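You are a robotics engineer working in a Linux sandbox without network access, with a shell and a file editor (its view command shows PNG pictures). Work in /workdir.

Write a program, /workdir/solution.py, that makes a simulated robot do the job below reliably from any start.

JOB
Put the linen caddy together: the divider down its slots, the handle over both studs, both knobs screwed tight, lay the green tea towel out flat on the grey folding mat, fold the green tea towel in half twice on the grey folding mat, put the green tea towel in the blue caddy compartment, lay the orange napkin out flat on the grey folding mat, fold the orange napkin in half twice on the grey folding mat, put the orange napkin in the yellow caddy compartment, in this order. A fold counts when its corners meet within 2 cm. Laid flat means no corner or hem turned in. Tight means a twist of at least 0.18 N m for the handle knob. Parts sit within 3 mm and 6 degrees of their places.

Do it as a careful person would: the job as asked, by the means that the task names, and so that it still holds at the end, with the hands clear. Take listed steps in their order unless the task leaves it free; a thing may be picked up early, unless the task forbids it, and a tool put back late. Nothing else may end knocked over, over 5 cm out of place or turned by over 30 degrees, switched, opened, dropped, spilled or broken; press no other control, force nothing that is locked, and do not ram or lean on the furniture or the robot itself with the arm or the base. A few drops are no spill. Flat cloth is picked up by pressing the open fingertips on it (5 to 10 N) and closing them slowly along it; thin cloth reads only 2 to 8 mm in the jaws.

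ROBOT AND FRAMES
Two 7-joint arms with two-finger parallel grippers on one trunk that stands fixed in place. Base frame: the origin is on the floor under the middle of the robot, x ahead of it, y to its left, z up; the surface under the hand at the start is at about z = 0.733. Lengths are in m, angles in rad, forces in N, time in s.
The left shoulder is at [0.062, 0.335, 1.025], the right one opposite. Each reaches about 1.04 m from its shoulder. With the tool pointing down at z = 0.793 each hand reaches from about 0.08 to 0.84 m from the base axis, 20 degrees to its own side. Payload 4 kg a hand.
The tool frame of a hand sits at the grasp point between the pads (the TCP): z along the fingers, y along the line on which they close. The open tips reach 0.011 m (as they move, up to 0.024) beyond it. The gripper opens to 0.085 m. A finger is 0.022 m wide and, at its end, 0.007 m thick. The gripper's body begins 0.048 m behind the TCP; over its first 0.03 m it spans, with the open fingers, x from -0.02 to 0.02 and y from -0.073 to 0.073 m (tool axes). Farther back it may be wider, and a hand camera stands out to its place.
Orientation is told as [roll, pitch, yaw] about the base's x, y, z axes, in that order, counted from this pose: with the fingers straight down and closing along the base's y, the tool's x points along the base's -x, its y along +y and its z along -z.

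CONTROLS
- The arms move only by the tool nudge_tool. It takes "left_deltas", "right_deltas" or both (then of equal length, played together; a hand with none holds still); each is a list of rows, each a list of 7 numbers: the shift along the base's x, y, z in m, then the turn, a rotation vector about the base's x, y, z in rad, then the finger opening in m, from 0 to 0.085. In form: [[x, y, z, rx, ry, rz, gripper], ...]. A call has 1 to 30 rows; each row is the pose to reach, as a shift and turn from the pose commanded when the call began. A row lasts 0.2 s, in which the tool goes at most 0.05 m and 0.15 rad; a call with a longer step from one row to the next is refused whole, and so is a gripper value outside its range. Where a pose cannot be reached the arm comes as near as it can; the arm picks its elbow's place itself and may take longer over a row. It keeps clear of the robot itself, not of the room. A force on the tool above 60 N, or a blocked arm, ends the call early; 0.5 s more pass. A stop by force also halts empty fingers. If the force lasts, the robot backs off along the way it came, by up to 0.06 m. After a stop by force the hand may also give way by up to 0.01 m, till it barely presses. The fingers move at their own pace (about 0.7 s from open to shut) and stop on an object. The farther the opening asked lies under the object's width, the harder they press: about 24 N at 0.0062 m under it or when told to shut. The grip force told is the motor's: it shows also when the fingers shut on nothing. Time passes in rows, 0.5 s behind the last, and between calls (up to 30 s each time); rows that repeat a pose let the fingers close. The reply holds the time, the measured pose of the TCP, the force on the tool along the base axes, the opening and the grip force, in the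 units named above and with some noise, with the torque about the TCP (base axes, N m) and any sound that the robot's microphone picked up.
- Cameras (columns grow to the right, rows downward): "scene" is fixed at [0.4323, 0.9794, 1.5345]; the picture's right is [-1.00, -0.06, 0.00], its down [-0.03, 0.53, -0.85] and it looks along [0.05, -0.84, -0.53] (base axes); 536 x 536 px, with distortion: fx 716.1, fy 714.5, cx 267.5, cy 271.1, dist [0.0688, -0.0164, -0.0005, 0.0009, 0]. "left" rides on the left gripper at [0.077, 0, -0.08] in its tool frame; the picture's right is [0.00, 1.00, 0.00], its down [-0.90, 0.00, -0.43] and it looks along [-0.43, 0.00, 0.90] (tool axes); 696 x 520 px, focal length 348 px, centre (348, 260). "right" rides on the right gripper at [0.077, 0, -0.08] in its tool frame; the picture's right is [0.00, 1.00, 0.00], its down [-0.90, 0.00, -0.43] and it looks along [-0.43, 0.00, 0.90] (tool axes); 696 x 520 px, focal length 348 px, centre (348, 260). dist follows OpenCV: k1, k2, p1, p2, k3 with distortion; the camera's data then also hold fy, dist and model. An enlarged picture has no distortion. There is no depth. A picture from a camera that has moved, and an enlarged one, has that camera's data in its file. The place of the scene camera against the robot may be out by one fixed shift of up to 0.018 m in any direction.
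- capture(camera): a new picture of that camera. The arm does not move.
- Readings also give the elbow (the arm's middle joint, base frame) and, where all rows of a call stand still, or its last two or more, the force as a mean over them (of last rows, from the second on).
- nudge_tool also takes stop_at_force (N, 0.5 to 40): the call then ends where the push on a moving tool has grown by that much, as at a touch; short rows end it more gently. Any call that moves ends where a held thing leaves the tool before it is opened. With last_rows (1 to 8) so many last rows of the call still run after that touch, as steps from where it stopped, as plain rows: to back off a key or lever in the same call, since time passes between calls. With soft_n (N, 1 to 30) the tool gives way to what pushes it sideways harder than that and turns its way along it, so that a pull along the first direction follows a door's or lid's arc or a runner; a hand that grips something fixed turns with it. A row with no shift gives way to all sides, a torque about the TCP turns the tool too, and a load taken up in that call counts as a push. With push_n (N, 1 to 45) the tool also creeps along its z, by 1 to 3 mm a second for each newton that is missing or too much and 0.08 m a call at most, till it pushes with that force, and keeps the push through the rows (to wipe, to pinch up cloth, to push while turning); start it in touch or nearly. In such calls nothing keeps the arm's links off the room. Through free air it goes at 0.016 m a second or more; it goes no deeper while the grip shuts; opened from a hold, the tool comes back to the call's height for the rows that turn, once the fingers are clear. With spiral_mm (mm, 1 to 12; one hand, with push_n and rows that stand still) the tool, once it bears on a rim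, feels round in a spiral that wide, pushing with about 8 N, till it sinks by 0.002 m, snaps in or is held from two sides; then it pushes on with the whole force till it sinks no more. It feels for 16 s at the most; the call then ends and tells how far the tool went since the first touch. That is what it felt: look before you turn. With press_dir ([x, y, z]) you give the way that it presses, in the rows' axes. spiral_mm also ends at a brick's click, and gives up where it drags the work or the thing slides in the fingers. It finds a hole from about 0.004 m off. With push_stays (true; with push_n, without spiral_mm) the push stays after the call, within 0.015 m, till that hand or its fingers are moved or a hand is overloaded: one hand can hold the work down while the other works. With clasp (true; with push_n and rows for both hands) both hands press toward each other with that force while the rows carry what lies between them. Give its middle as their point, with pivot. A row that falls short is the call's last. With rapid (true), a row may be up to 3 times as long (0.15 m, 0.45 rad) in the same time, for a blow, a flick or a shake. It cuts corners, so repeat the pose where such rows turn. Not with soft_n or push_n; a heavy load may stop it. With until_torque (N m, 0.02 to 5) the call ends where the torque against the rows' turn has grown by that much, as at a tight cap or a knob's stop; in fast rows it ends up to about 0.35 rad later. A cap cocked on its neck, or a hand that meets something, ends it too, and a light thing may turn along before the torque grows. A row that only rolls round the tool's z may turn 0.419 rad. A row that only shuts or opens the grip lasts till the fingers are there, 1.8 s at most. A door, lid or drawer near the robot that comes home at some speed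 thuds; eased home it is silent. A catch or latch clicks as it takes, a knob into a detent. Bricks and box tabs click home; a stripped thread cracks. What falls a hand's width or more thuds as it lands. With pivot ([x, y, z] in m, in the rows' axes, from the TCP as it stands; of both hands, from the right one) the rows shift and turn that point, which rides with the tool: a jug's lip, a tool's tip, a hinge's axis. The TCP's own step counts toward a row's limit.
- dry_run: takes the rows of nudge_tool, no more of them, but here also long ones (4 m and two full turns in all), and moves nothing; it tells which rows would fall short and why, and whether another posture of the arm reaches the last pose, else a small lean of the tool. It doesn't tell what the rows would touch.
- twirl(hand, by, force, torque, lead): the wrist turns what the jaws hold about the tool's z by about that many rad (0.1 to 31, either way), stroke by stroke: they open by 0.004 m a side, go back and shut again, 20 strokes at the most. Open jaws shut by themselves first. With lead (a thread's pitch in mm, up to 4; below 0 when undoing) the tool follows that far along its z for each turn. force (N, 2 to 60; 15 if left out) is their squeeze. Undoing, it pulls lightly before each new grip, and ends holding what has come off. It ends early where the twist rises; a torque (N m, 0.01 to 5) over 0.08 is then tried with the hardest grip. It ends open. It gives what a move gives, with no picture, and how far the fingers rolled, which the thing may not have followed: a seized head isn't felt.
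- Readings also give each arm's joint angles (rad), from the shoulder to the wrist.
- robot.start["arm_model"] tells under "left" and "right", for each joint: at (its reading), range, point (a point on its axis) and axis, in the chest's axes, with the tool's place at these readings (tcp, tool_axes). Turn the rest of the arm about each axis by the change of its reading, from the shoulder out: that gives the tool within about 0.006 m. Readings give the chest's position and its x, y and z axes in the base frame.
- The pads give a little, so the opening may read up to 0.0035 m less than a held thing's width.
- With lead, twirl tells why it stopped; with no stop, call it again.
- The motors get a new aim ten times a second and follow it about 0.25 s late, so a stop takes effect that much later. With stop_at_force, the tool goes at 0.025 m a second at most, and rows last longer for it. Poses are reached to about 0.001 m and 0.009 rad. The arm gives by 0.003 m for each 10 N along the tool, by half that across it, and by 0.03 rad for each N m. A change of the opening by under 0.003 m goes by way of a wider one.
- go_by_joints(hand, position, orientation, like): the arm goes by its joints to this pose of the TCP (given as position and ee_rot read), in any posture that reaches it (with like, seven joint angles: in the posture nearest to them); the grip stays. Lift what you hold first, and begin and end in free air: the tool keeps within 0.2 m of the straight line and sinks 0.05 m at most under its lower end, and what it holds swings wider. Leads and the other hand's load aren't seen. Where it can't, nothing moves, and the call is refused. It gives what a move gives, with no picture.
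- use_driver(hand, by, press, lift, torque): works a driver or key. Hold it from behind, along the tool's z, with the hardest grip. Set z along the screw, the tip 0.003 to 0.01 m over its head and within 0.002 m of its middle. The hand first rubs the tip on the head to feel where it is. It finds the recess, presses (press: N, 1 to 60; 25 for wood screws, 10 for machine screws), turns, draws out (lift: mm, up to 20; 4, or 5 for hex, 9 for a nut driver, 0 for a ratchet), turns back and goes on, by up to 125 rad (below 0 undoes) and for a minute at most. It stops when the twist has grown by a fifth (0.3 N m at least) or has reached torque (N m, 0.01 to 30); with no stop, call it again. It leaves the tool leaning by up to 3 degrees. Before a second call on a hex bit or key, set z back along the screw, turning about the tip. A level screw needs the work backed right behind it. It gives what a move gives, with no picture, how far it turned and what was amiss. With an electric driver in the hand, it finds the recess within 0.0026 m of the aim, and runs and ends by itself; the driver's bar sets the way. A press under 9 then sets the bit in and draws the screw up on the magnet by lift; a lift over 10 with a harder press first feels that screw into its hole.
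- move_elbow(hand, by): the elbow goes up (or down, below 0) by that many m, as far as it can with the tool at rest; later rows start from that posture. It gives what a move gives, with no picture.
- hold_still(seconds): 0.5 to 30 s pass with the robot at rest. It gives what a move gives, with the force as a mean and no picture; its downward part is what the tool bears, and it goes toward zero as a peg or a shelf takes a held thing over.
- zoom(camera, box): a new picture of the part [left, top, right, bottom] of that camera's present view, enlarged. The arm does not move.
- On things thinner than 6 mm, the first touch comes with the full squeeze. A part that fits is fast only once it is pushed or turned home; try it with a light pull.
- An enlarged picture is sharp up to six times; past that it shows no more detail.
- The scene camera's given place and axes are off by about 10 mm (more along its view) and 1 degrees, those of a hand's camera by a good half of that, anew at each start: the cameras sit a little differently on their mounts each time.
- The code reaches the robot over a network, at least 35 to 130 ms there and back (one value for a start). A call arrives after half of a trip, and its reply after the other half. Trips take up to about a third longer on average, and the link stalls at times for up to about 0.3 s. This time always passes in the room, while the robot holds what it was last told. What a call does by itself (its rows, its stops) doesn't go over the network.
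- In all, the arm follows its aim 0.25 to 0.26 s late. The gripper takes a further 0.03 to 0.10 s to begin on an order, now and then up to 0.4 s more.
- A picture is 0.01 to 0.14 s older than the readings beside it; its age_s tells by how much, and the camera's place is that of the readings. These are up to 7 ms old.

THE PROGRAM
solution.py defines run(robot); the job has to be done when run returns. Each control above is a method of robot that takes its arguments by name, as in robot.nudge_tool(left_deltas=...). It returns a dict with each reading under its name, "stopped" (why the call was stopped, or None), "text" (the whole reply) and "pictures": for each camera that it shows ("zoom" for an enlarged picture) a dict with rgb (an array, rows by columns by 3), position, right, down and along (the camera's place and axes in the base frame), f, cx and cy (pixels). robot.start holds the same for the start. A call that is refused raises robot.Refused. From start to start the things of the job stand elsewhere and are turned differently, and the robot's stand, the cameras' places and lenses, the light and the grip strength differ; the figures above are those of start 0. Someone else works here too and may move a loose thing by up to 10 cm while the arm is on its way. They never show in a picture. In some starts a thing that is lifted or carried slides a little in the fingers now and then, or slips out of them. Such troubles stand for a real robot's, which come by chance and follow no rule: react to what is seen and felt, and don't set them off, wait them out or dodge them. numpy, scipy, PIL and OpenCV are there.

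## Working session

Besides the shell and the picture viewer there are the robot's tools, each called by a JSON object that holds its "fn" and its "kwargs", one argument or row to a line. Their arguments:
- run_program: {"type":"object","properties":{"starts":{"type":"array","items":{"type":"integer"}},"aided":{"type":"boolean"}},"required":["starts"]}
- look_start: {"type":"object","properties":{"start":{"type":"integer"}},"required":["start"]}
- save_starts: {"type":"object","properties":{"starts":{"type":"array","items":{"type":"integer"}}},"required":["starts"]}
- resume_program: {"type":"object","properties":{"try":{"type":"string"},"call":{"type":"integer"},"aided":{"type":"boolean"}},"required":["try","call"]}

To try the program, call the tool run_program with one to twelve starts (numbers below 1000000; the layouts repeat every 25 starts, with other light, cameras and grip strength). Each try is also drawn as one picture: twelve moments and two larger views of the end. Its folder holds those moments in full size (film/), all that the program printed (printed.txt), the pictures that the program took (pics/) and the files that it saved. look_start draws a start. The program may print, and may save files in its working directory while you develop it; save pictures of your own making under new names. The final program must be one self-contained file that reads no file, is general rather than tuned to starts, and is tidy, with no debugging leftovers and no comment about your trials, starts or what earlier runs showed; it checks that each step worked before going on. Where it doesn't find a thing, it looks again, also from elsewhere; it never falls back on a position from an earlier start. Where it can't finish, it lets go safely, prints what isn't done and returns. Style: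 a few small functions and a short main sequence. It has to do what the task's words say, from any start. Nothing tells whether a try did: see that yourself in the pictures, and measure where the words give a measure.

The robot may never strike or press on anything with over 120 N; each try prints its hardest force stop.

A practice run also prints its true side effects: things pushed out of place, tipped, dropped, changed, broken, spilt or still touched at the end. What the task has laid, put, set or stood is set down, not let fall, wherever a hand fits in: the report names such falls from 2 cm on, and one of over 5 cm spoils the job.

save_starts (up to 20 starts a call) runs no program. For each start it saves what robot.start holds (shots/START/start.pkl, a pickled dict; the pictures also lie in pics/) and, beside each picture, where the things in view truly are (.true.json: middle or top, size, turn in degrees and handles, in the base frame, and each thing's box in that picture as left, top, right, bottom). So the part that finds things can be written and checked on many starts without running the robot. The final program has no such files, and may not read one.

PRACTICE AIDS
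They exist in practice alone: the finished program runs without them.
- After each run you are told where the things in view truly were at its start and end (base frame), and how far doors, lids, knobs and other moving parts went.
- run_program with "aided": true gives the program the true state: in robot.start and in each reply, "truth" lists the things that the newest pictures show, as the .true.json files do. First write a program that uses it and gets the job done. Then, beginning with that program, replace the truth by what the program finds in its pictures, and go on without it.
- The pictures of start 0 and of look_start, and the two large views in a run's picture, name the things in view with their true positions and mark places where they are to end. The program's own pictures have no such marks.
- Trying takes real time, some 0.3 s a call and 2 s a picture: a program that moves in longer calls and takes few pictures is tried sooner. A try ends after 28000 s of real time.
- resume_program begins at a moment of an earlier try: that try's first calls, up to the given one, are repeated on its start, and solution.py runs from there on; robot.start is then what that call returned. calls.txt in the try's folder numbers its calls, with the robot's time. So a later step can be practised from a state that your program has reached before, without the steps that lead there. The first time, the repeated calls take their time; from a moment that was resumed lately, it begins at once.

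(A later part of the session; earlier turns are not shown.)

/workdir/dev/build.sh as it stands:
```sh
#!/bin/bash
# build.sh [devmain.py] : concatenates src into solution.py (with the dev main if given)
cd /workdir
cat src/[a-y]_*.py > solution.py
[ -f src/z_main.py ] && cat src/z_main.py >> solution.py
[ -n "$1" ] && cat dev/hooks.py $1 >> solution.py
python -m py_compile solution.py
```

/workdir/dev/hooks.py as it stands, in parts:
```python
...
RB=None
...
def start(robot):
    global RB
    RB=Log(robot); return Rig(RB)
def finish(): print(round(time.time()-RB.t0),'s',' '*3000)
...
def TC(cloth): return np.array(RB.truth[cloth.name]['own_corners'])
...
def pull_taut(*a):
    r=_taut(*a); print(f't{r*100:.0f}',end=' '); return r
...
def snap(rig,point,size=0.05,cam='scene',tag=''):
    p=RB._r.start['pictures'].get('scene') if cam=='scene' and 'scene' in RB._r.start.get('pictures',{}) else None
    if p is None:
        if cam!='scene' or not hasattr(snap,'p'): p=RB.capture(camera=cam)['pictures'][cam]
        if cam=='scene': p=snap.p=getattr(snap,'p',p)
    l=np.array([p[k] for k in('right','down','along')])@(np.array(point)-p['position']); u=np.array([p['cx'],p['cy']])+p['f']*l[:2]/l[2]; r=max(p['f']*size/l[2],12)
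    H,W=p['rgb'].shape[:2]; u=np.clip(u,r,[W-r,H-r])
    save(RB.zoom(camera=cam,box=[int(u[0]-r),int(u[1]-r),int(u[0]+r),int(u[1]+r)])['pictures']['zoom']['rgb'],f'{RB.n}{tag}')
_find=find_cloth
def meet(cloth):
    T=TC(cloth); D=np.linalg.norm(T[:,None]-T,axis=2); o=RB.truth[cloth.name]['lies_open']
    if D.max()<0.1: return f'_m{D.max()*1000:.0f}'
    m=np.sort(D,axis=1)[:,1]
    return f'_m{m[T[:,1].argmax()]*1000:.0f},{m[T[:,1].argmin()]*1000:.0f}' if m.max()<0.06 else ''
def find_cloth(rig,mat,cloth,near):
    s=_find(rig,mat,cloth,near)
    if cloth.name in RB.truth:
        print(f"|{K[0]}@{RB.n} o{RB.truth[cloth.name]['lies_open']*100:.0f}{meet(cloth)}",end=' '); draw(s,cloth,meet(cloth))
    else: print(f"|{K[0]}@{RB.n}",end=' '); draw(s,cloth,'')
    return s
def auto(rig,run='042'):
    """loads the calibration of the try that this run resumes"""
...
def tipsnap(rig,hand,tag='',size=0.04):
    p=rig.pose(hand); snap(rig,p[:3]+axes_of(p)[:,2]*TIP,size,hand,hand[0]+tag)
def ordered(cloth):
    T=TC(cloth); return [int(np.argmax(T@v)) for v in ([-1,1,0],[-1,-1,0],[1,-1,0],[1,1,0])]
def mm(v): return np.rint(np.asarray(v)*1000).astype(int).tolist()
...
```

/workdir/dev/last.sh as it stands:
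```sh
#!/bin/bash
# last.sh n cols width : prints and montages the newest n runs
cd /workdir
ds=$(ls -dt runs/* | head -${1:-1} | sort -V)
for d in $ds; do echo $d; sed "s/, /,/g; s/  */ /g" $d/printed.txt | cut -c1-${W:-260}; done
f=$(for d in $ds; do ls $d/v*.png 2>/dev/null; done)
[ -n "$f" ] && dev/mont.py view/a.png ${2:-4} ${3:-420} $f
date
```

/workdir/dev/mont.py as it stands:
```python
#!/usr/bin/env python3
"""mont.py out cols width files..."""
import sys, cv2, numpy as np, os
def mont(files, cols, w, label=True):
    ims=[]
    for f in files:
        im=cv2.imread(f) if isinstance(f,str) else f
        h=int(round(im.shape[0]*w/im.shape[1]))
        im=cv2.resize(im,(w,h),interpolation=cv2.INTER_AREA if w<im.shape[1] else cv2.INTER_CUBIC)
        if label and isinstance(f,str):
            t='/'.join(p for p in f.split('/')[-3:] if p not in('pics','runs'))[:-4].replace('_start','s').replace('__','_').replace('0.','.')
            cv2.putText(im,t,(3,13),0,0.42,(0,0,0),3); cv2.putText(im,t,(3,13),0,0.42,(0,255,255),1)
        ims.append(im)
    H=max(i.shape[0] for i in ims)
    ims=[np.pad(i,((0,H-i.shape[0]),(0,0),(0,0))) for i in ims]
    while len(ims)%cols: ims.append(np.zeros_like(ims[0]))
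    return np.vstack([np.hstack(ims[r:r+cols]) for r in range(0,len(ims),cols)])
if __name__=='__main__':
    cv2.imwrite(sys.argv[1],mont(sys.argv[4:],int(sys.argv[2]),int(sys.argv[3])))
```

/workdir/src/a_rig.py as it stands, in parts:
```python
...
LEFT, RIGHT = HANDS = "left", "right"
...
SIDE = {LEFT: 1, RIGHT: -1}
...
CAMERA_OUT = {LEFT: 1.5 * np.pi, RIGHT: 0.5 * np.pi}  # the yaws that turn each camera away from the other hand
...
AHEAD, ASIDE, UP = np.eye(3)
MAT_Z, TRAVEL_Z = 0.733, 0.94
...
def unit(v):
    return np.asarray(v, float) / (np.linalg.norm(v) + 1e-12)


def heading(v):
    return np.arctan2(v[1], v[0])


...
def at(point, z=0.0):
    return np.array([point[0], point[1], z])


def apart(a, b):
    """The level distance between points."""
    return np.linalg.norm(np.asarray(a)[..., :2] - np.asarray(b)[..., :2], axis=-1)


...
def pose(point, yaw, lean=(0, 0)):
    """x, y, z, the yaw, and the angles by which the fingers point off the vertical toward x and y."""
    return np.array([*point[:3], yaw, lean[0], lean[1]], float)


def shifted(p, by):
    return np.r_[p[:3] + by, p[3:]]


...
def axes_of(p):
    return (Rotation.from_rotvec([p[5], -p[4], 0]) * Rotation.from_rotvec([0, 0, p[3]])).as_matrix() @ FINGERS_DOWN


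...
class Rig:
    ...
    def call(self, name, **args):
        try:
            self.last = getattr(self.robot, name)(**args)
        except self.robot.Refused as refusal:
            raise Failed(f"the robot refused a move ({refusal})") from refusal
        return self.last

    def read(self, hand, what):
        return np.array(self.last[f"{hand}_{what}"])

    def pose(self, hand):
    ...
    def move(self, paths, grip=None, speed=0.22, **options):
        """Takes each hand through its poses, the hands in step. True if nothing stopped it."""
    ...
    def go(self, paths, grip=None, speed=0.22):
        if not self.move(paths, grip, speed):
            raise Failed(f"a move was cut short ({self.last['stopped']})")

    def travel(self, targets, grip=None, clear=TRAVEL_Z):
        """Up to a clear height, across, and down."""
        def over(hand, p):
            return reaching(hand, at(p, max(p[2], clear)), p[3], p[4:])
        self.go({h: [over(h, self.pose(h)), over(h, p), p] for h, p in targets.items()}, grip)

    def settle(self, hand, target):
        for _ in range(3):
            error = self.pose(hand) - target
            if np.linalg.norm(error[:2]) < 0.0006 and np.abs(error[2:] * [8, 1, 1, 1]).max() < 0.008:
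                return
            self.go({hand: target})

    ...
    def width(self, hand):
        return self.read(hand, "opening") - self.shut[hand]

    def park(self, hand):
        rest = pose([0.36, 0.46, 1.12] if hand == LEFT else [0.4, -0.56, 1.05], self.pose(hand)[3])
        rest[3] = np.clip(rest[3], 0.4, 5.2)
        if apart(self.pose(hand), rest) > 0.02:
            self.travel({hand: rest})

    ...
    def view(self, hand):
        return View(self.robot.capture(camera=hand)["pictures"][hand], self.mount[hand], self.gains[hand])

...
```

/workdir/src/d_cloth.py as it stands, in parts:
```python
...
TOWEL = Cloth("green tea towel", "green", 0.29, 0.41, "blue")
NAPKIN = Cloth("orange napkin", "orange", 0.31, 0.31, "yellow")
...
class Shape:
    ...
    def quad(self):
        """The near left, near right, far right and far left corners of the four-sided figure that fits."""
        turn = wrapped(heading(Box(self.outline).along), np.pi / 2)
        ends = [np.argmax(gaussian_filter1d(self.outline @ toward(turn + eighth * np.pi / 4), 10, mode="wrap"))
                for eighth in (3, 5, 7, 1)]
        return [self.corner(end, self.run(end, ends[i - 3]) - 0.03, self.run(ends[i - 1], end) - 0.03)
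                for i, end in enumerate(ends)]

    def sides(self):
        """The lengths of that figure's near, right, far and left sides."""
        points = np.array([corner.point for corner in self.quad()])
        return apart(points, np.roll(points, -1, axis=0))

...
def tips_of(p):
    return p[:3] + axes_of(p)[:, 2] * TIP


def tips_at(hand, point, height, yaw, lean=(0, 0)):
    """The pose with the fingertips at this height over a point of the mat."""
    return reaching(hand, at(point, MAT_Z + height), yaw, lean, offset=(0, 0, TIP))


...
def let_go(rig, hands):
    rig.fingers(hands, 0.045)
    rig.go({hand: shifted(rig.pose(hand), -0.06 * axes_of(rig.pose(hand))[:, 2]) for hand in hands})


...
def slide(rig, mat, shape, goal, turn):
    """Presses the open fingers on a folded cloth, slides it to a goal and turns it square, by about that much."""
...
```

```bash
cd /workdir && cat > dev/m_m.py <<'EOF'
CL=[]
def ridge(rig,hand,stance,opening,force=8):
    back=-axes_of(stance)[:,2]
    rig.travel({hand: shifted(stance,0.03*back)},opening,clear=0.9); rig.settle(hand,shifted(stance,0.03*back))
    rig.move({hand: shifted(stance,-0.02*UP)},stop_at_force=3)
    rig.call("nudge_tool",push_n=force,**{f"{hand}_deltas":[[0.0]*6+[opening]]*3})
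    print('M',np.round(rig.read(hand,'moment')@axes_of(stance),2)[:2],end=' ')
    rows=[[0.0]*6+[opening*(1-part)] for part in np.arange(1,9)/8]
    rig.call("nudge_tool",push_n=force,**{f"{hand}_deltas":rows}); rig.grip[hand]=0.0
    print(f'{hand[0]}{rig.width(hand)*1000:.1f}',end=' ')
def lift_fold(rig,mat,cloth,shape,opening):
    q=np.array([c.point for c in shape.quad()]); ends={LEFT:(q[0]+q[3])/2,RIGHT:(q[1]+q[2])/2}
    across=unit(ends[LEFT]-ends[RIGHT]); along=np.cross(across,UP); drop=shape.sides()[1::2].mean()/2
    P={h:tips_at(h,ends[h]-SIDE[h]*across*0.013,0,CAMERA_OUT[h]+heading(along)) for h in HANDS}
    rig.park(RIGHT)
    for h in HANDS: ridge(rig,h,P[h],opening)
    span=apart(*P.values())
    def hands(span,way): return {h:[tips_at(h,np.array([x,mid[1]+SIDE[h]*span/2]),up,CAMERA_OUT[h]) for x,up in way] for h in HANDS}
    mid=q.mean(axis=0)
    rig.go({h:shifted(P[h],0.06*UP) for h in HANDS},speed=0.1); snap(rig,mid,0.22,tag='lift')
    rig.go(hands(span,[(mid[0],drop+0.02)]),speed=0.15)
    span=pull_taut(rig,span+0.04)-0.005
    x0=max(mat.low[0]+0.03,0.3)
    rig.go(hands(span,[(x0-0.03,drop)]),speed=0.1); snap(rig,at([x0,mid[1]],MAT_Z+drop/2),0.2,tag='hang')
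    rig.robot.capture(camera='scene'); T=TC(cloth)[CL[1]]; print('hang',mm(T-at([x0-0.03,mid[1]],MAT_Z)),end=' ')
    rig.go(hands(span,[(x0+0.07,drop-0.07),(x0+drop+0.02,0.05),(x0+drop+0.06,0.02),(x0+drop+0.08,0.008)]),speed=0.12)
    let_go(rig,HANDS)
    return at([x0+0.08+drop/2,mid[1]],MAT_Z)
def run(robot):
    rig=start(robot)
    try:
        mat=auto(rig); rig.view(RIGHT)
        cloth=max((TOWEL,NAPKIN),key=lambda c:RB.truth.get(c.name,{}).get('lies_open',0))
        shape=_find(rig,mat,cloth,np.array(RB.truth[cloth.name]['centre'])); o=ordered(cloth); CL[:]=cloth,o
        def look(near,k):
            print(); shape=find_cloth(rig,mat,cloth,near); T=TC(cloth)[o]
            print(mm(T[[3,2,1]]-T[0]) if k else mm([T[3]-T[0],T[2]-T[1]]),'sides',mm(shape.sides()),end=' '); return shape
        shape=look(lift_fold(rig,mat,cloth,shape,0.05),0); snap(rig,shape.middle,0.2)
        shape=look(slide(rig,mat,shape,at([max(0.49,mat.low[0]+0.185),mat.middle[1]+0.05],MAT_Z),np.pi/2),0); print()
        shape=look(lift_fold(rig,mat,cloth,shape,0.06),1); snap(rig,shape.middle,0.15)
    except Exception: traceback.print_exc(file=sys.stdout,limit=-1)
    finish()
EOF
dev/build.sh dev/m_m.py
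```

```text
(no output)
```

{"fn": "resume_program", "kwargs": {
  "try": "042_start11",
  "call": 205,
  "aided": true
}}

```text
start 11: the program ran to its end; ended at 578 s after 69 calls; force stops 0; side effects: none; picture: runs/073_start11/film.png
truly, at the start (base frame, m): caddy divider middle [0.327, -0.205, 0.761], turned 87.0 degrees; caddy handle middle [0.584, -0.222, 0.741], turned 6.0 degrees; handle knob middle [0.362, -0.456, 0.744], turned 138.0 degrees; handle knob middle [0.505, -0.376, 0.744], turned 36.0 degrees; green tea towel middle [0.294, 0.027, 0.747], its own corners [[0.287, 0.116, 0.731], [0.251, 0.057, 0.733], [0.389, -0.057, 0.734], [0.313, 0.005, 0.781]], 26% lying open; grey folding mat top [0.5, -0.285, 0.733], turned -90.0 degrees; blue caddy compartment top [0.378, -0.645, 0.736], turned -90.0 degrees; orange napkin middle [0.58, 0.085, 0.746], its own corners [[0.623, 0.095, 0.732], [0.668, 0.046, 0.734], [0.582, -0.029, 0.731], [0.518, 0.2, 0.732]], 31% lying open; yellow caddy compartment top [0.621, -0.645, 0.736], turned -90.0 degrees; linen caddy middle [0.49, -0.645, 0.805], turned -90.0 degrees; fountain tower middle [0.44, 0.278, 0.797], turned -90.0 degrees; fountain auger middle [0.535, 0.297, 0.819], turned -90.0 degrees; small tier middle [0.325, 0.293, 0.743], turned -90.0 degrees
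truly, at the end (base frame, m): caddy divider middle [0.51, -0.646, 0.764], turned 90.0 degrees; caddy handle middle [0.51, -0.645, 0.858], turned 90.0 degrees; handle knob middle [0.51, -0.762, 0.883], turned 138.0 degrees; handle knob middle [0.51, -0.528, 0.883], turned 36.0 degrees; green tea towel middle [0.483, -0.227, 0.738], its own corners [[0.392, -0.315, 0.734], [0.434, -0.308, 0.738], [0.428, -0.327, 0.734], [0.404, -0.316, 0.739]], 28% lying open; grey folding mat top [0.5, -0.285, 0.733], turned -90.0 degrees; blue caddy compartment top [0.378, -0.644, 0.736], turned -90.0 degrees; orange napkin middle [0.58, 0.084, 0.745], its own corners [[0.625, 0.094, 0.731], [0.668, 0.046, 0.732], [0.583, -0.028, 0.731], [0.517, 0.2, 0.732]], 31% lying open; yellow caddy compartment top [0.621, -0.645, 0.736], turned -90.0 degrees; fountain base middle [0.44, 0.533, 0.772], turned -90.0 degrees; fountain tower middle [0.44, 0.278, 0.797], turned -90.0 degrees; fountain crown middle [0.3, 0.398, 0.742], turned -90.0 degrees; tier spacer middle [0.29, 0.492, 0.738], turned -90.0 degrees; medium tier middle [0.425, 0.383, 0.743], turned -90.0 degrees; fountain auger middle [0.535, 0.297, 0.819], turned -90.0 degrees; tier spacer middle [0.29, 0.572, 0.738], turned -90.0 degrees
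```

```bash
cd /workdir && W=400 dev/last.sh 1 3 420
```

```text
runs/073_start11
042_start11
M [0.03 0.04] l2.5 M [-0.11 -0.01] r2.3 t27 hang [[-3,143,13],[-5,-146,10],[24,-139,15],[22,145,13]] 
|2@32 o51_m7,24 [[6,3,-2],[19,15,-3]] sides [295,203,289,203] 
|4@40 o50_m7,24 [[-3,6,-2],[-13,20,-3]] sides [202,291,202,291] 
M [0.06 0.02] l3.5 M [-0.07 -0.03] r7.8 t18 hang [[-14,-87,26],[18,-99,30],[-1,-80,40],[4,-85,13]] 
|7@68 o28_m43 [[-12,1,-5],[30,8,-1],[24,-11,-5]] sides [206,160,201,149] 152 s 
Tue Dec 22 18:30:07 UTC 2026
```

View /workdir/view/a.png

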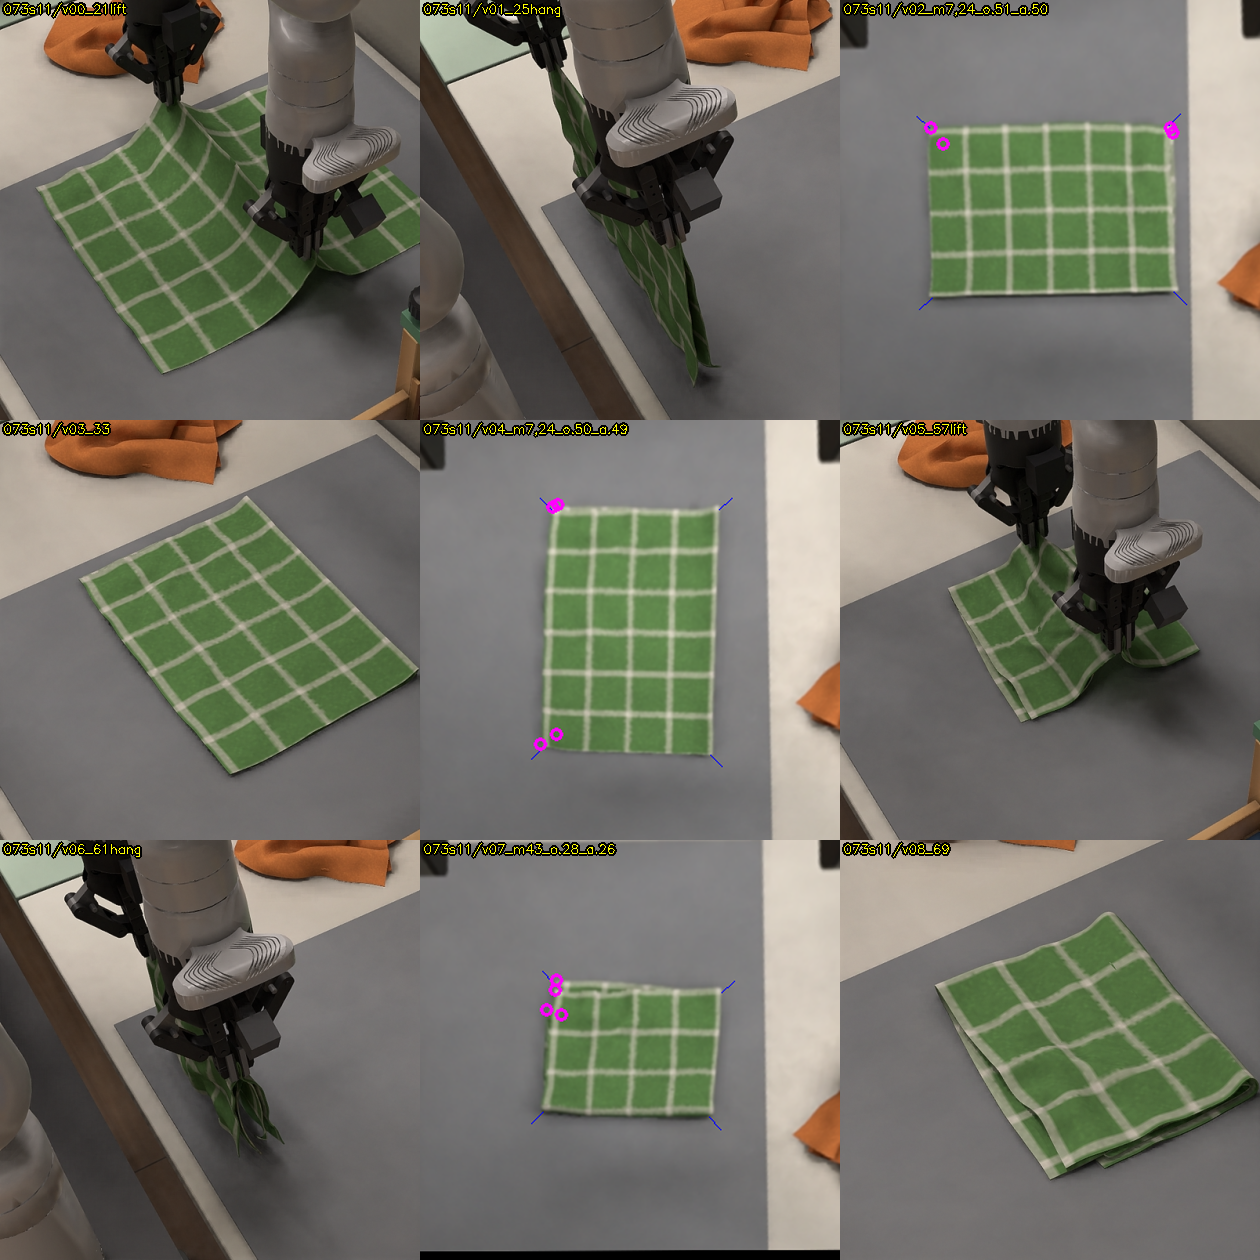

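```bash
cd /workdir && python - <<'EOF'
s=open('dev/m_m.py').read()
a=s.index("    x0=max(mat.low[0]+0.03,0.3)"); b=s.index("def run(robot)")
s=s[:a]+'''    e=mat.low[0]-0.02; d=drop
    V={'comb':([(e-0.025,d+0.01),(e-0.025,d-0.07)],[(e+0.06,0.05),(e+d-0.02,0.03),(e+d+0.06,0.015)],0.12),
       'shallow':([(e+0.04,d)],[(e+0.22,d-0.05),(e+0.22+d*0.9,0.04),(e+0.26+d,0.015)],0.12),
       'fast':([(e+0.04,d)],[(e+0.16,d-0.05),(e+0.16+d*0.9,0.04),(e+0.2+d,0.015)],0.245)}
    for k in names:
        pre,way,v=V[k]
        rig.go(hands(span,[(tips_of(rig.pose(LEFT))[0]-d*0.5*(k!=names[0] or rig.pose(LEFT)[2]<0.8),d+0.01)]+pre),speed=0.15)
        snap(rig,at([e+0.05,mid[1]],MAT_Z+0.03),0.2,tag='hang'); T=TC(cloth)[CL[1]]; print('\\n',k,'hang',mm(T[[3,2,1]]-T[0]),end=' ')
        rig.go(hands(span,way),speed=v)
        snap(rig,at([way[-1][0]-d/2,mid[1]],MAT_Z),0.17,tag=k); T=TC(cloth)[CL[1]]; print('laid',mm(T[[3,2,1]]-T[0]),meet(cloth),end=' ')
    let_go(rig,HANDS)
    return at([way[-1][0]-d/2,mid[1]],MAT_Z)
'''+s[b:]
s=s.replace("def lift_fold(rig,mat,cloth,shape,opening)","def lift_fold(rig,mat,cloth,shape,opening,names)").replace("shape,0.05)","shape,0.05,['comb'])").replace("shape,0.06)","shape,0.05,['comb','shallow','fast','comb'])").replace("; snap(rig,mid,0.22,tag='lift')","")
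open('dev/m_m.py','w').write(s)
EOF
dev/build.sh dev/m_m.py
```

```text
(no output)
```

{"fn": "resume_program", "kwargs": {
  "try": "042_start11",
  "call": 205,
  "aided": true
}}

```text
start 11: the program ran to its end; ended at 596 s after 75 calls; force stops 0; side effects: none; picture: runs/074_start11/film.png
truly, at the start (base frame, m): caddy divider middle [0.327, -0.205, 0.761], turned 87.0 degrees; caddy handle middle [0.584, -0.222, 0.741], turned 6.0 degrees; handle knob middle [0.362, -0.456, 0.744], turned 138.0 degrees; handle knob middle [0.505, -0.376, 0.744], turned 36.0 degrees; green tea towel middle [0.294, 0.027, 0.747], its own corners [[0.287, 0.116, 0.731], [0.251, 0.057, 0.733], [0.389, -0.057, 0.734], [0.313, 0.005, 0.781]], 26% lying open; grey folding mat top [0.5, -0.285, 0.733], turned -90.0 degrees; blue caddy compartment top [0.378, -0.645, 0.736], turned -90.0 degrees; orange napkin middle [0.58, 0.085, 0.746], its own corners [[0.623, 0.095, 0.732], [0.668, 0.046, 0.734], [0.582, -0.029, 0.731], [0.518, 0.2, 0.732]], 31% lying open; yellow caddy compartment top [0.621, -0.645, 0.736], turned -90.0 degrees; linen caddy middle [0.49, -0.645, 0.805], turned -90.0 degrees; fountain tower middle [0.44, 0.278, 0.797], turned -90.0 degrees; fountain auger middle [0.535, 0.297, 0.819], turned -90.0 degrees; small tier middle [0.325, 0.293, 0.743], turned -90.0 degrees
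truly, at the end (base frame, m): caddy divider middle [0.51, -0.646, 0.764], turned 90.0 degrees; caddy handle middle [0.51, -0.645, 0.858], turned 90.0 degrees; handle knob middle [0.51, -0.762, 0.883], turned 138.0 degrees; handle knob middle [0.51, -0.528, 0.883], turned 36.0 degrees; green tea towel middle [0.351, -0.237, 0.737], its own corners [[0.278, -0.336, 0.738], [0.283, -0.336, 0.736], [0.288, -0.337, 0.734], [0.294, -0.332, 0.739]], 26% lying open; grey folding mat top [0.5, -0.285, 0.733], turned -90.0 degrees; blue caddy compartment top [0.378, -0.644, 0.736], turned -90.0 degrees; orange napkin middle [0.58, 0.084, 0.745], its own corners [[0.625, 0.094, 0.731], [0.668, 0.046, 0.732], [0.583, -0.028, 0.731], [0.517, 0.2, 0.732]], 31% lying open; yellow caddy compartment top [0.621, -0.645, 0.736], turned -90.0 degrees; fountain base middle [0.44, 0.533, 0.772], turned -90.0 degrees; fountain tower middle [0.44, 0.278, 0.797], turned -90.0 degrees; fountain crown middle [0.3, 0.398, 0.742], turned -90.0 degrees; tier spacer middle [0.29, 0.492, 0.738], turned -90.0 degrees; medium tier middle [0.425, 0.383, 0.743], turned -90.0 degrees; fountain auger middle [0.535, 0.297, 0.819], turned -90.0 degrees; tier spacer middle [0.29, 0.572, 0.738], turned -90.0 degrees
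```

```bash
cd /workdir && W=400 dev/last.sh 1 4 350
```

```text
runs/074_start11
042_start11
M [0.05 0.04] l2.1 M [-0.1 0.01] r2.3 t27 
 comb hang [[25,3,-2],[29,-278,-2],[0,-289,-3]] laid [[1,3,-2],[-2,-291,-2],[-3,-292,0]] _m4,2 
|2@29 o51_m4,2 [[1,3,-2],[1,1,-2]] sides [294,204,287,201] 
|4@37 o50_m5,2 [[-4,2,-2],[-1,1,-2]] sides [200,292,200,291] 
M [0.13 0.01] l6.4 M [-0.07 0.03] r8.8 t19 
 comb hang [[33,0,2],[29,4,-58],[49,-5,-60]] laid [[-13,-1,-3],[-7,-2,-3],[-3,-4,-5]] _m13 
 shallow hang [[2,-2,-16],[4,-1,-12],[15,-2,-11]] laid [[-15,-3,-1],[-11,-1,-3],[-1,-3,-5]] _m15 
 fast hang [[5,-3,-17],[6,-2,-13],[17,-4,-11]] laid [[-15,-2,-1],[-11,-1,-3],[2,-3,-5]] _m17 
 comb hang [[32,-4,1],[33,-1,-63],[49,-7,-64]] laid [[-16,-3,-1],[-11,-3,-3],[-6,-4,-5]] _m16 
|13@74 o26_m17 [[-16,-4,-1],[-11,-4,-3],[-6,-5,-5]] sides [202,145,202,143] 259 s 
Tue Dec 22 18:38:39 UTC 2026
```

View /workdir/view/a.png

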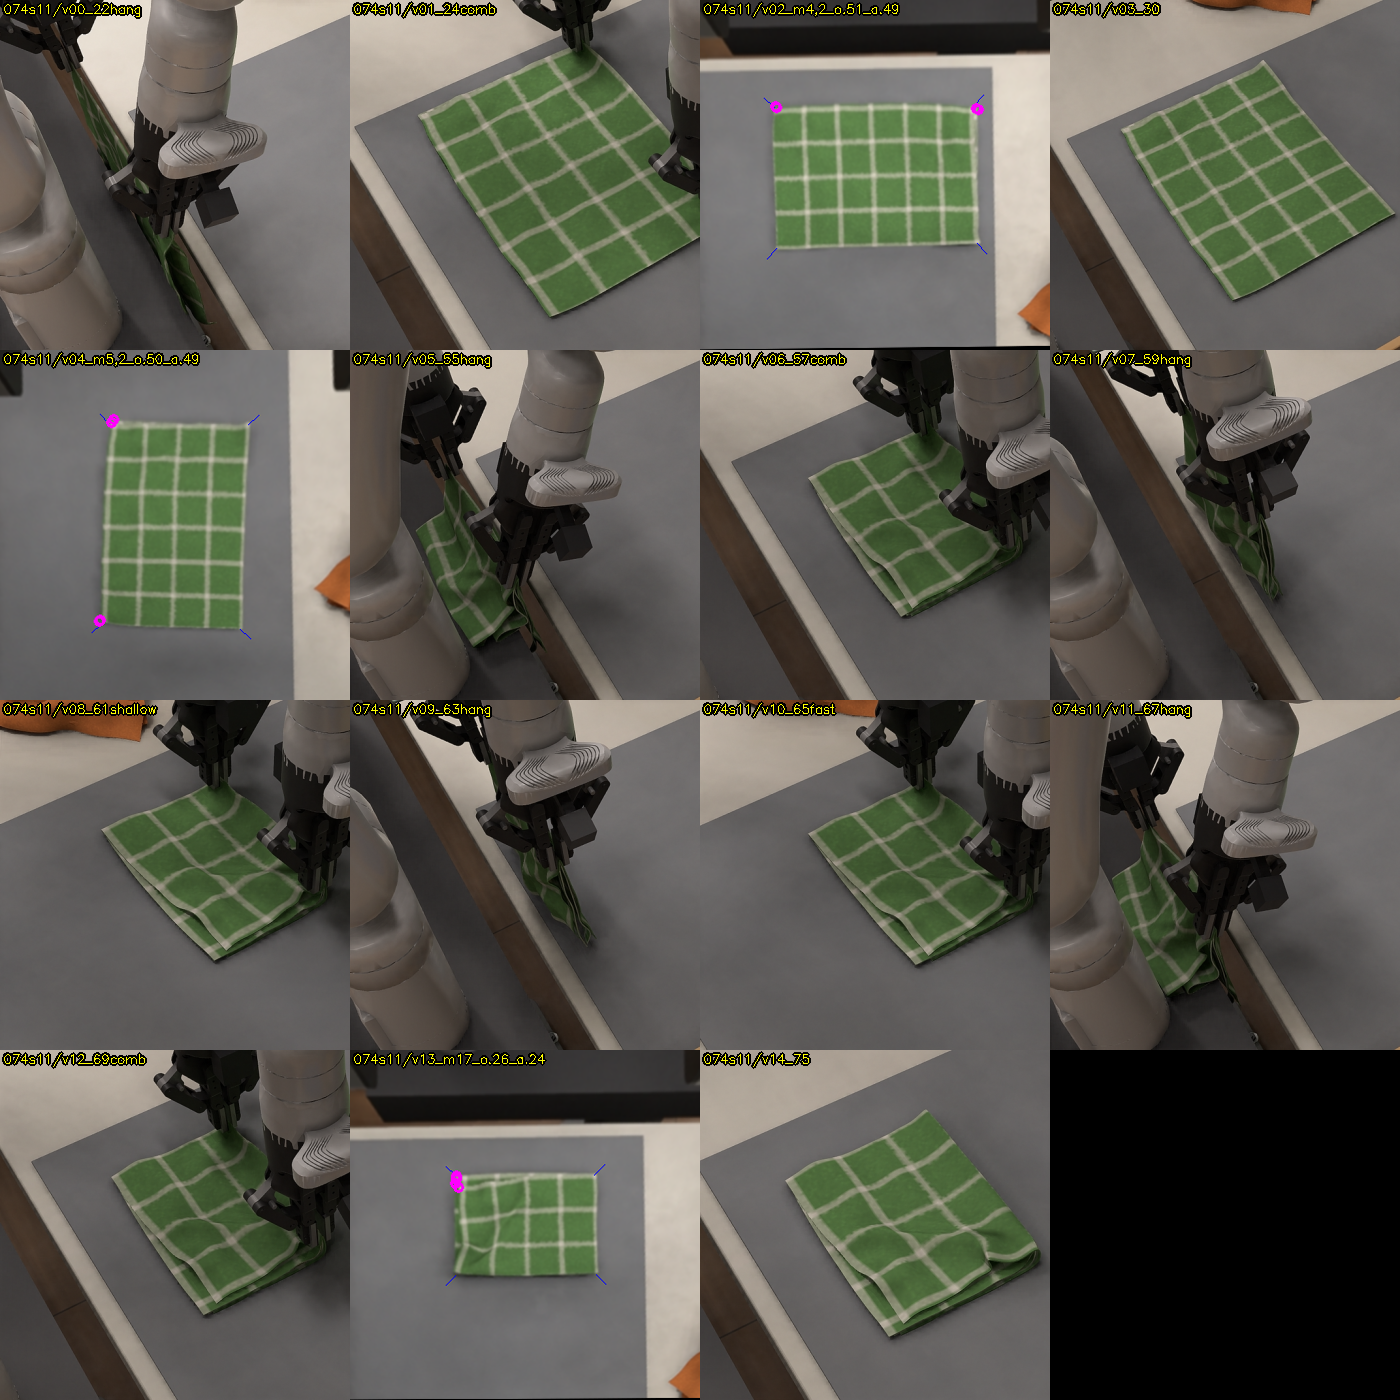

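```bash
cd /workdir && ls runs/074_start11/pics | head; ls runs/074_start11/film; ls shots | tr '\n' ' '; dev/mont.py view/a.png 2 640 $(ls runs/074_start11/pics/*right.png | tail -1) $(ls runs/074_start11/film/* | tail -2) shots/11/pics/*scene.png
```

```text
248_right.json
248_right.png
249_right.json
249_right.png
251_right.json
251_right.png
270_scene.json
270_scene.png
271_zoom.json
271_zoom.png
00_451s.png
01_476s.png
02_476s.png
03_490s.png
04_490s.png
05_518s.png
06_518s.png
07_545s.png
08_545s.png
09_574s.png
10_574s.png
11_596s.png
0 1 10 11 12 13 14 15 16 17 18 19 2 20 21 22 23 24 3 4 5 6 7 8 9 
```

View /workdir/view/a.png

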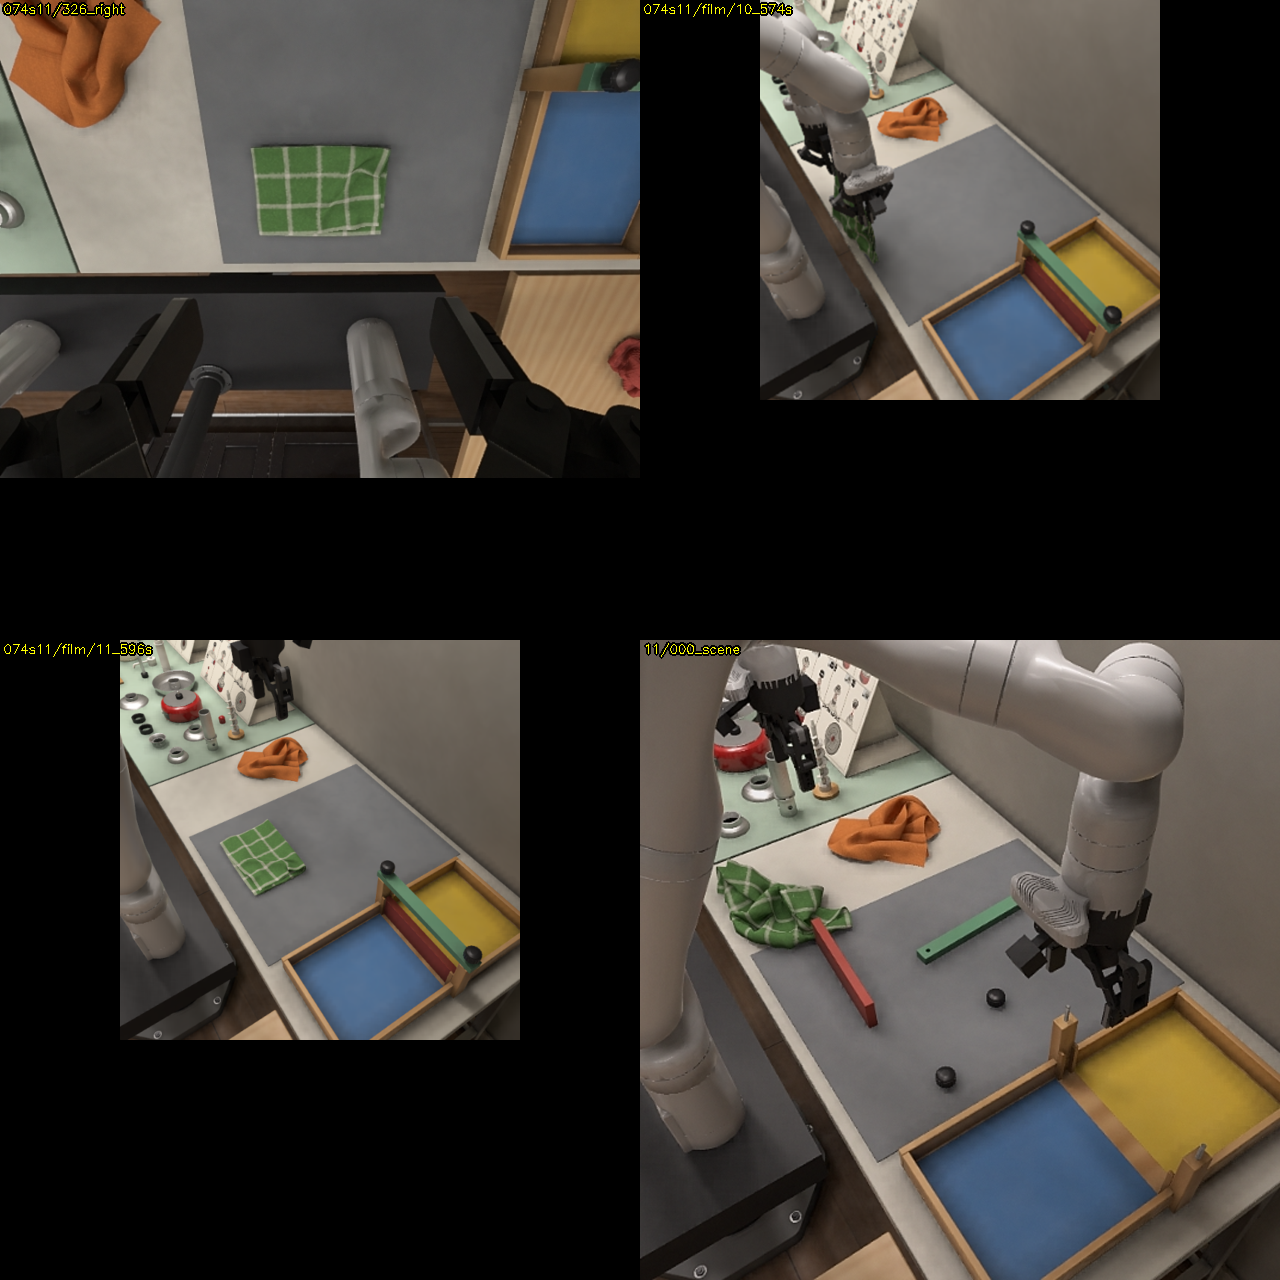

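```bash
cd /workdir && python - <<'EOF'
s=open('dev/m_m.py').read()
a=s.index("        shape=look(lift_fold(rig,mat,cloth,shape,0.05,['comb','shallow'")
s=s[:a]+'''        q=np.array([c.point for c in shape.quad()]); along=unit(q[2]-q[1]); across=np.cross(UP,along)
        for off,opening,force in ((0,0.05,8),(0.083,0.05,20),(-0.062,0.04,4)):
            T=TC(cloth)[o]; r=sorted(T,key=lambda c:c[0])
            p={0:(q[1]+q[2])/2,0.083:r[-1]-along*0.062,-0.062:r[0]+along*0.083}[off]
            st=tips_at(RIGHT,p+across*0.013,0,np.pi/2+heading(along))
            rig.travel({RIGHT:shifted(st,0.03*UP)},opening,clear=0.8); rig.settle(RIGHT,shifted(st,0.03*UP)); rig.move({RIGHT:shifted(st,-0.02*UP)},stop_at_force=3)
            rig.call("nudge_tool",push_n=force,right_deltas=[[0.0]*6+[opening]]*3); rig.view(RIGHT); T0=TC(cloth)[o]; w=opening
            for to in (opening-0.012,0.022,0.012,0):
                rig.call("nudge_tool",push_n=force,right_deltas=[[0.0]*6+[float(v)] for v in np.linspace(w,to,4)[1:]]); w=to
                print(f'{rig.width(RIGHT)*1000:.1f}',mm((TC(cloth)[o]-T0)@along),end=' '); tipsnap(rig,RIGHT,'',0.035)
            rig.grip[RIGHT]=0.0; rig.go({RIGHT:shifted(rig.pose(RIGHT),0.008*UP)}); let_go(rig,[RIGHT]); print(mm((TC(cloth)[o]-T0)@along),mm(T0[:,2]))
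    except Exception: traceback.print_exc(file=sys.stdout,limit=-1)
    finish()
'''
s=s.replace("snap(rig,at([e+0.05,mid[1]],MAT_Z+0.03),0.2,tag='hang'); ","").replace("snap(rig,at([way[-1][0]-d/2,mid[1]],MAT_Z),0.17,tag=k); ","").replace("; snap(rig,shape.middle,0.2)","").replace("shape=find_cloth(","shape=_find(")
open('dev/m_s.py','w').write(s)
EOF
dev/build.sh dev/m_s.py
```

```text
(no output)
```

{"fn": "resume_program", "kwargs": {
  "try": "042_start11",
  "call": 205,
  "aided": true
}}

```text
start 11: the program ran to its end; ended at 589 s after 100 calls; force stops 0; side effects: none; picture: runs/075_start11/film.png
truly, at the start (base frame, m): caddy divider middle [0.327, -0.205, 0.761], turned 87.0 degrees; caddy handle middle [0.584, -0.222, 0.741], turned 6.0 degrees; handle knob middle [0.362, -0.456, 0.744], turned 138.0 degrees; handle knob middle [0.505, -0.376, 0.744], turned 36.0 degrees; green tea towel middle [0.294, 0.027, 0.747], its own corners [[0.287, 0.116, 0.731], [0.251, 0.057, 0.733], [0.389, -0.057, 0.734], [0.313, 0.005, 0.781]], 26% lying open; grey folding mat top [0.5, -0.285, 0.733], turned -90.0 degrees; blue caddy compartment top [0.378, -0.645, 0.736], turned -90.0 degrees; orange napkin middle [0.58, 0.085, 0.746], its own corners [[0.623, 0.095, 0.732], [0.668, 0.046, 0.734], [0.582, -0.029, 0.731], [0.518, 0.2, 0.732]], 31% lying open; yellow caddy compartment top [0.621, -0.645, 0.736], turned -90.0 degrees; linen caddy middle [0.49, -0.645, 0.805], turned -90.0 degrees; fountain tower middle [0.44, 0.278, 0.797], turned -90.0 degrees; fountain auger middle [0.535, 0.297, 0.819], turned -90.0 degrees; small tier middle [0.325, 0.293, 0.743], turned -90.0 degrees
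truly, at the end (base frame, m): caddy divider middle [0.51, -0.646, 0.764], turned 90.0 degrees; caddy handle middle [0.51, -0.645, 0.858], turned 90.0 degrees; handle knob middle [0.51, -0.762, 0.883], turned 138.0 degrees; handle knob middle [0.51, -0.528, 0.883], turned 36.0 degrees; green tea towel middle [0.493, -0.248, 0.736], its own corners [[0.353, -0.342, 0.734], [0.617, -0.357, 0.734], [0.618, -0.359, 0.736], [0.374, -0.341, 0.737]], 48% lying open; grey folding mat top [0.5, -0.285, 0.733], turned -90.0 degrees; blue caddy compartment top [0.378, -0.644, 0.736], turned -90.0 degrees; orange napkin middle [0.58, 0.084, 0.745], its own corners [[0.625, 0.094, 0.731], [0.668, 0.046, 0.732], [0.583, -0.028, 0.731], [0.517, 0.2, 0.732]], 31% lying open; yellow caddy compartment top [0.621, -0.645, 0.736], turned -90.0 degrees; linen caddy middle [0.49, -0.644, 0.805], turned -90.0 degrees; fountain base middle [0.44, 0.533, 0.772], turned -90.0 degrees; fountain tower middle [0.44, 0.278, 0.797], turned -90.0 degrees; fountain crown middle [0.3, 0.398, 0.742], turned -90.0 degrees; tier spacer middle [0.29, 0.492, 0.738], turned -90.0 degrees; medium tier middle [0.425, 0.383, 0.743], turned -90.0 degrees; fountain auger middle [0.535, 0.297, 0.819], turned -90.0 degrees
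```

```bash
cd /workdir && W=400 dev/last.sh 1 4 330
```

```text
runs/075_start11
042_start11
M [ 0.05 -0. ] l2.2 M [-0.04 0.03] r2.4 t27 
 comb hang [[16,3,-66],[24,-281,-65],[-10,-288,0]] laid [[3,6,-2],[-1,-289,-2],[-1,-292,0]] _m7,4 
[[3,6,-2],[0,3,-2]] sides [297,203,288,201] 
[[-6,3,-2],[-2,0,-2]] sides [201,294,200,290] 
36.8 [7,-5,-4,8] 20.8 [17,-14,-14,18] 13.5 [23,-15,-15,22] 9.3 [25,-15,-15,22] [23,-15,-15,20] [736,736,734,734]
36.7 [-2,-4,-4,-1] 21.1 [-4,-13,-13,-3] 13.2 [-4,-18,-18,-4] 10.5 [-5,-20,-18,-4] [-4,0,0,-4] [736,737,734,734]
27.3 [8,0,1,8] 20.2 [12,2,3,11] 11.4 [19,4,5,17] 2.7 [20,4,5,17] [16,4,5,6] [736,736,734,734]
212 s 
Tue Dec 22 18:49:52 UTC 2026
```

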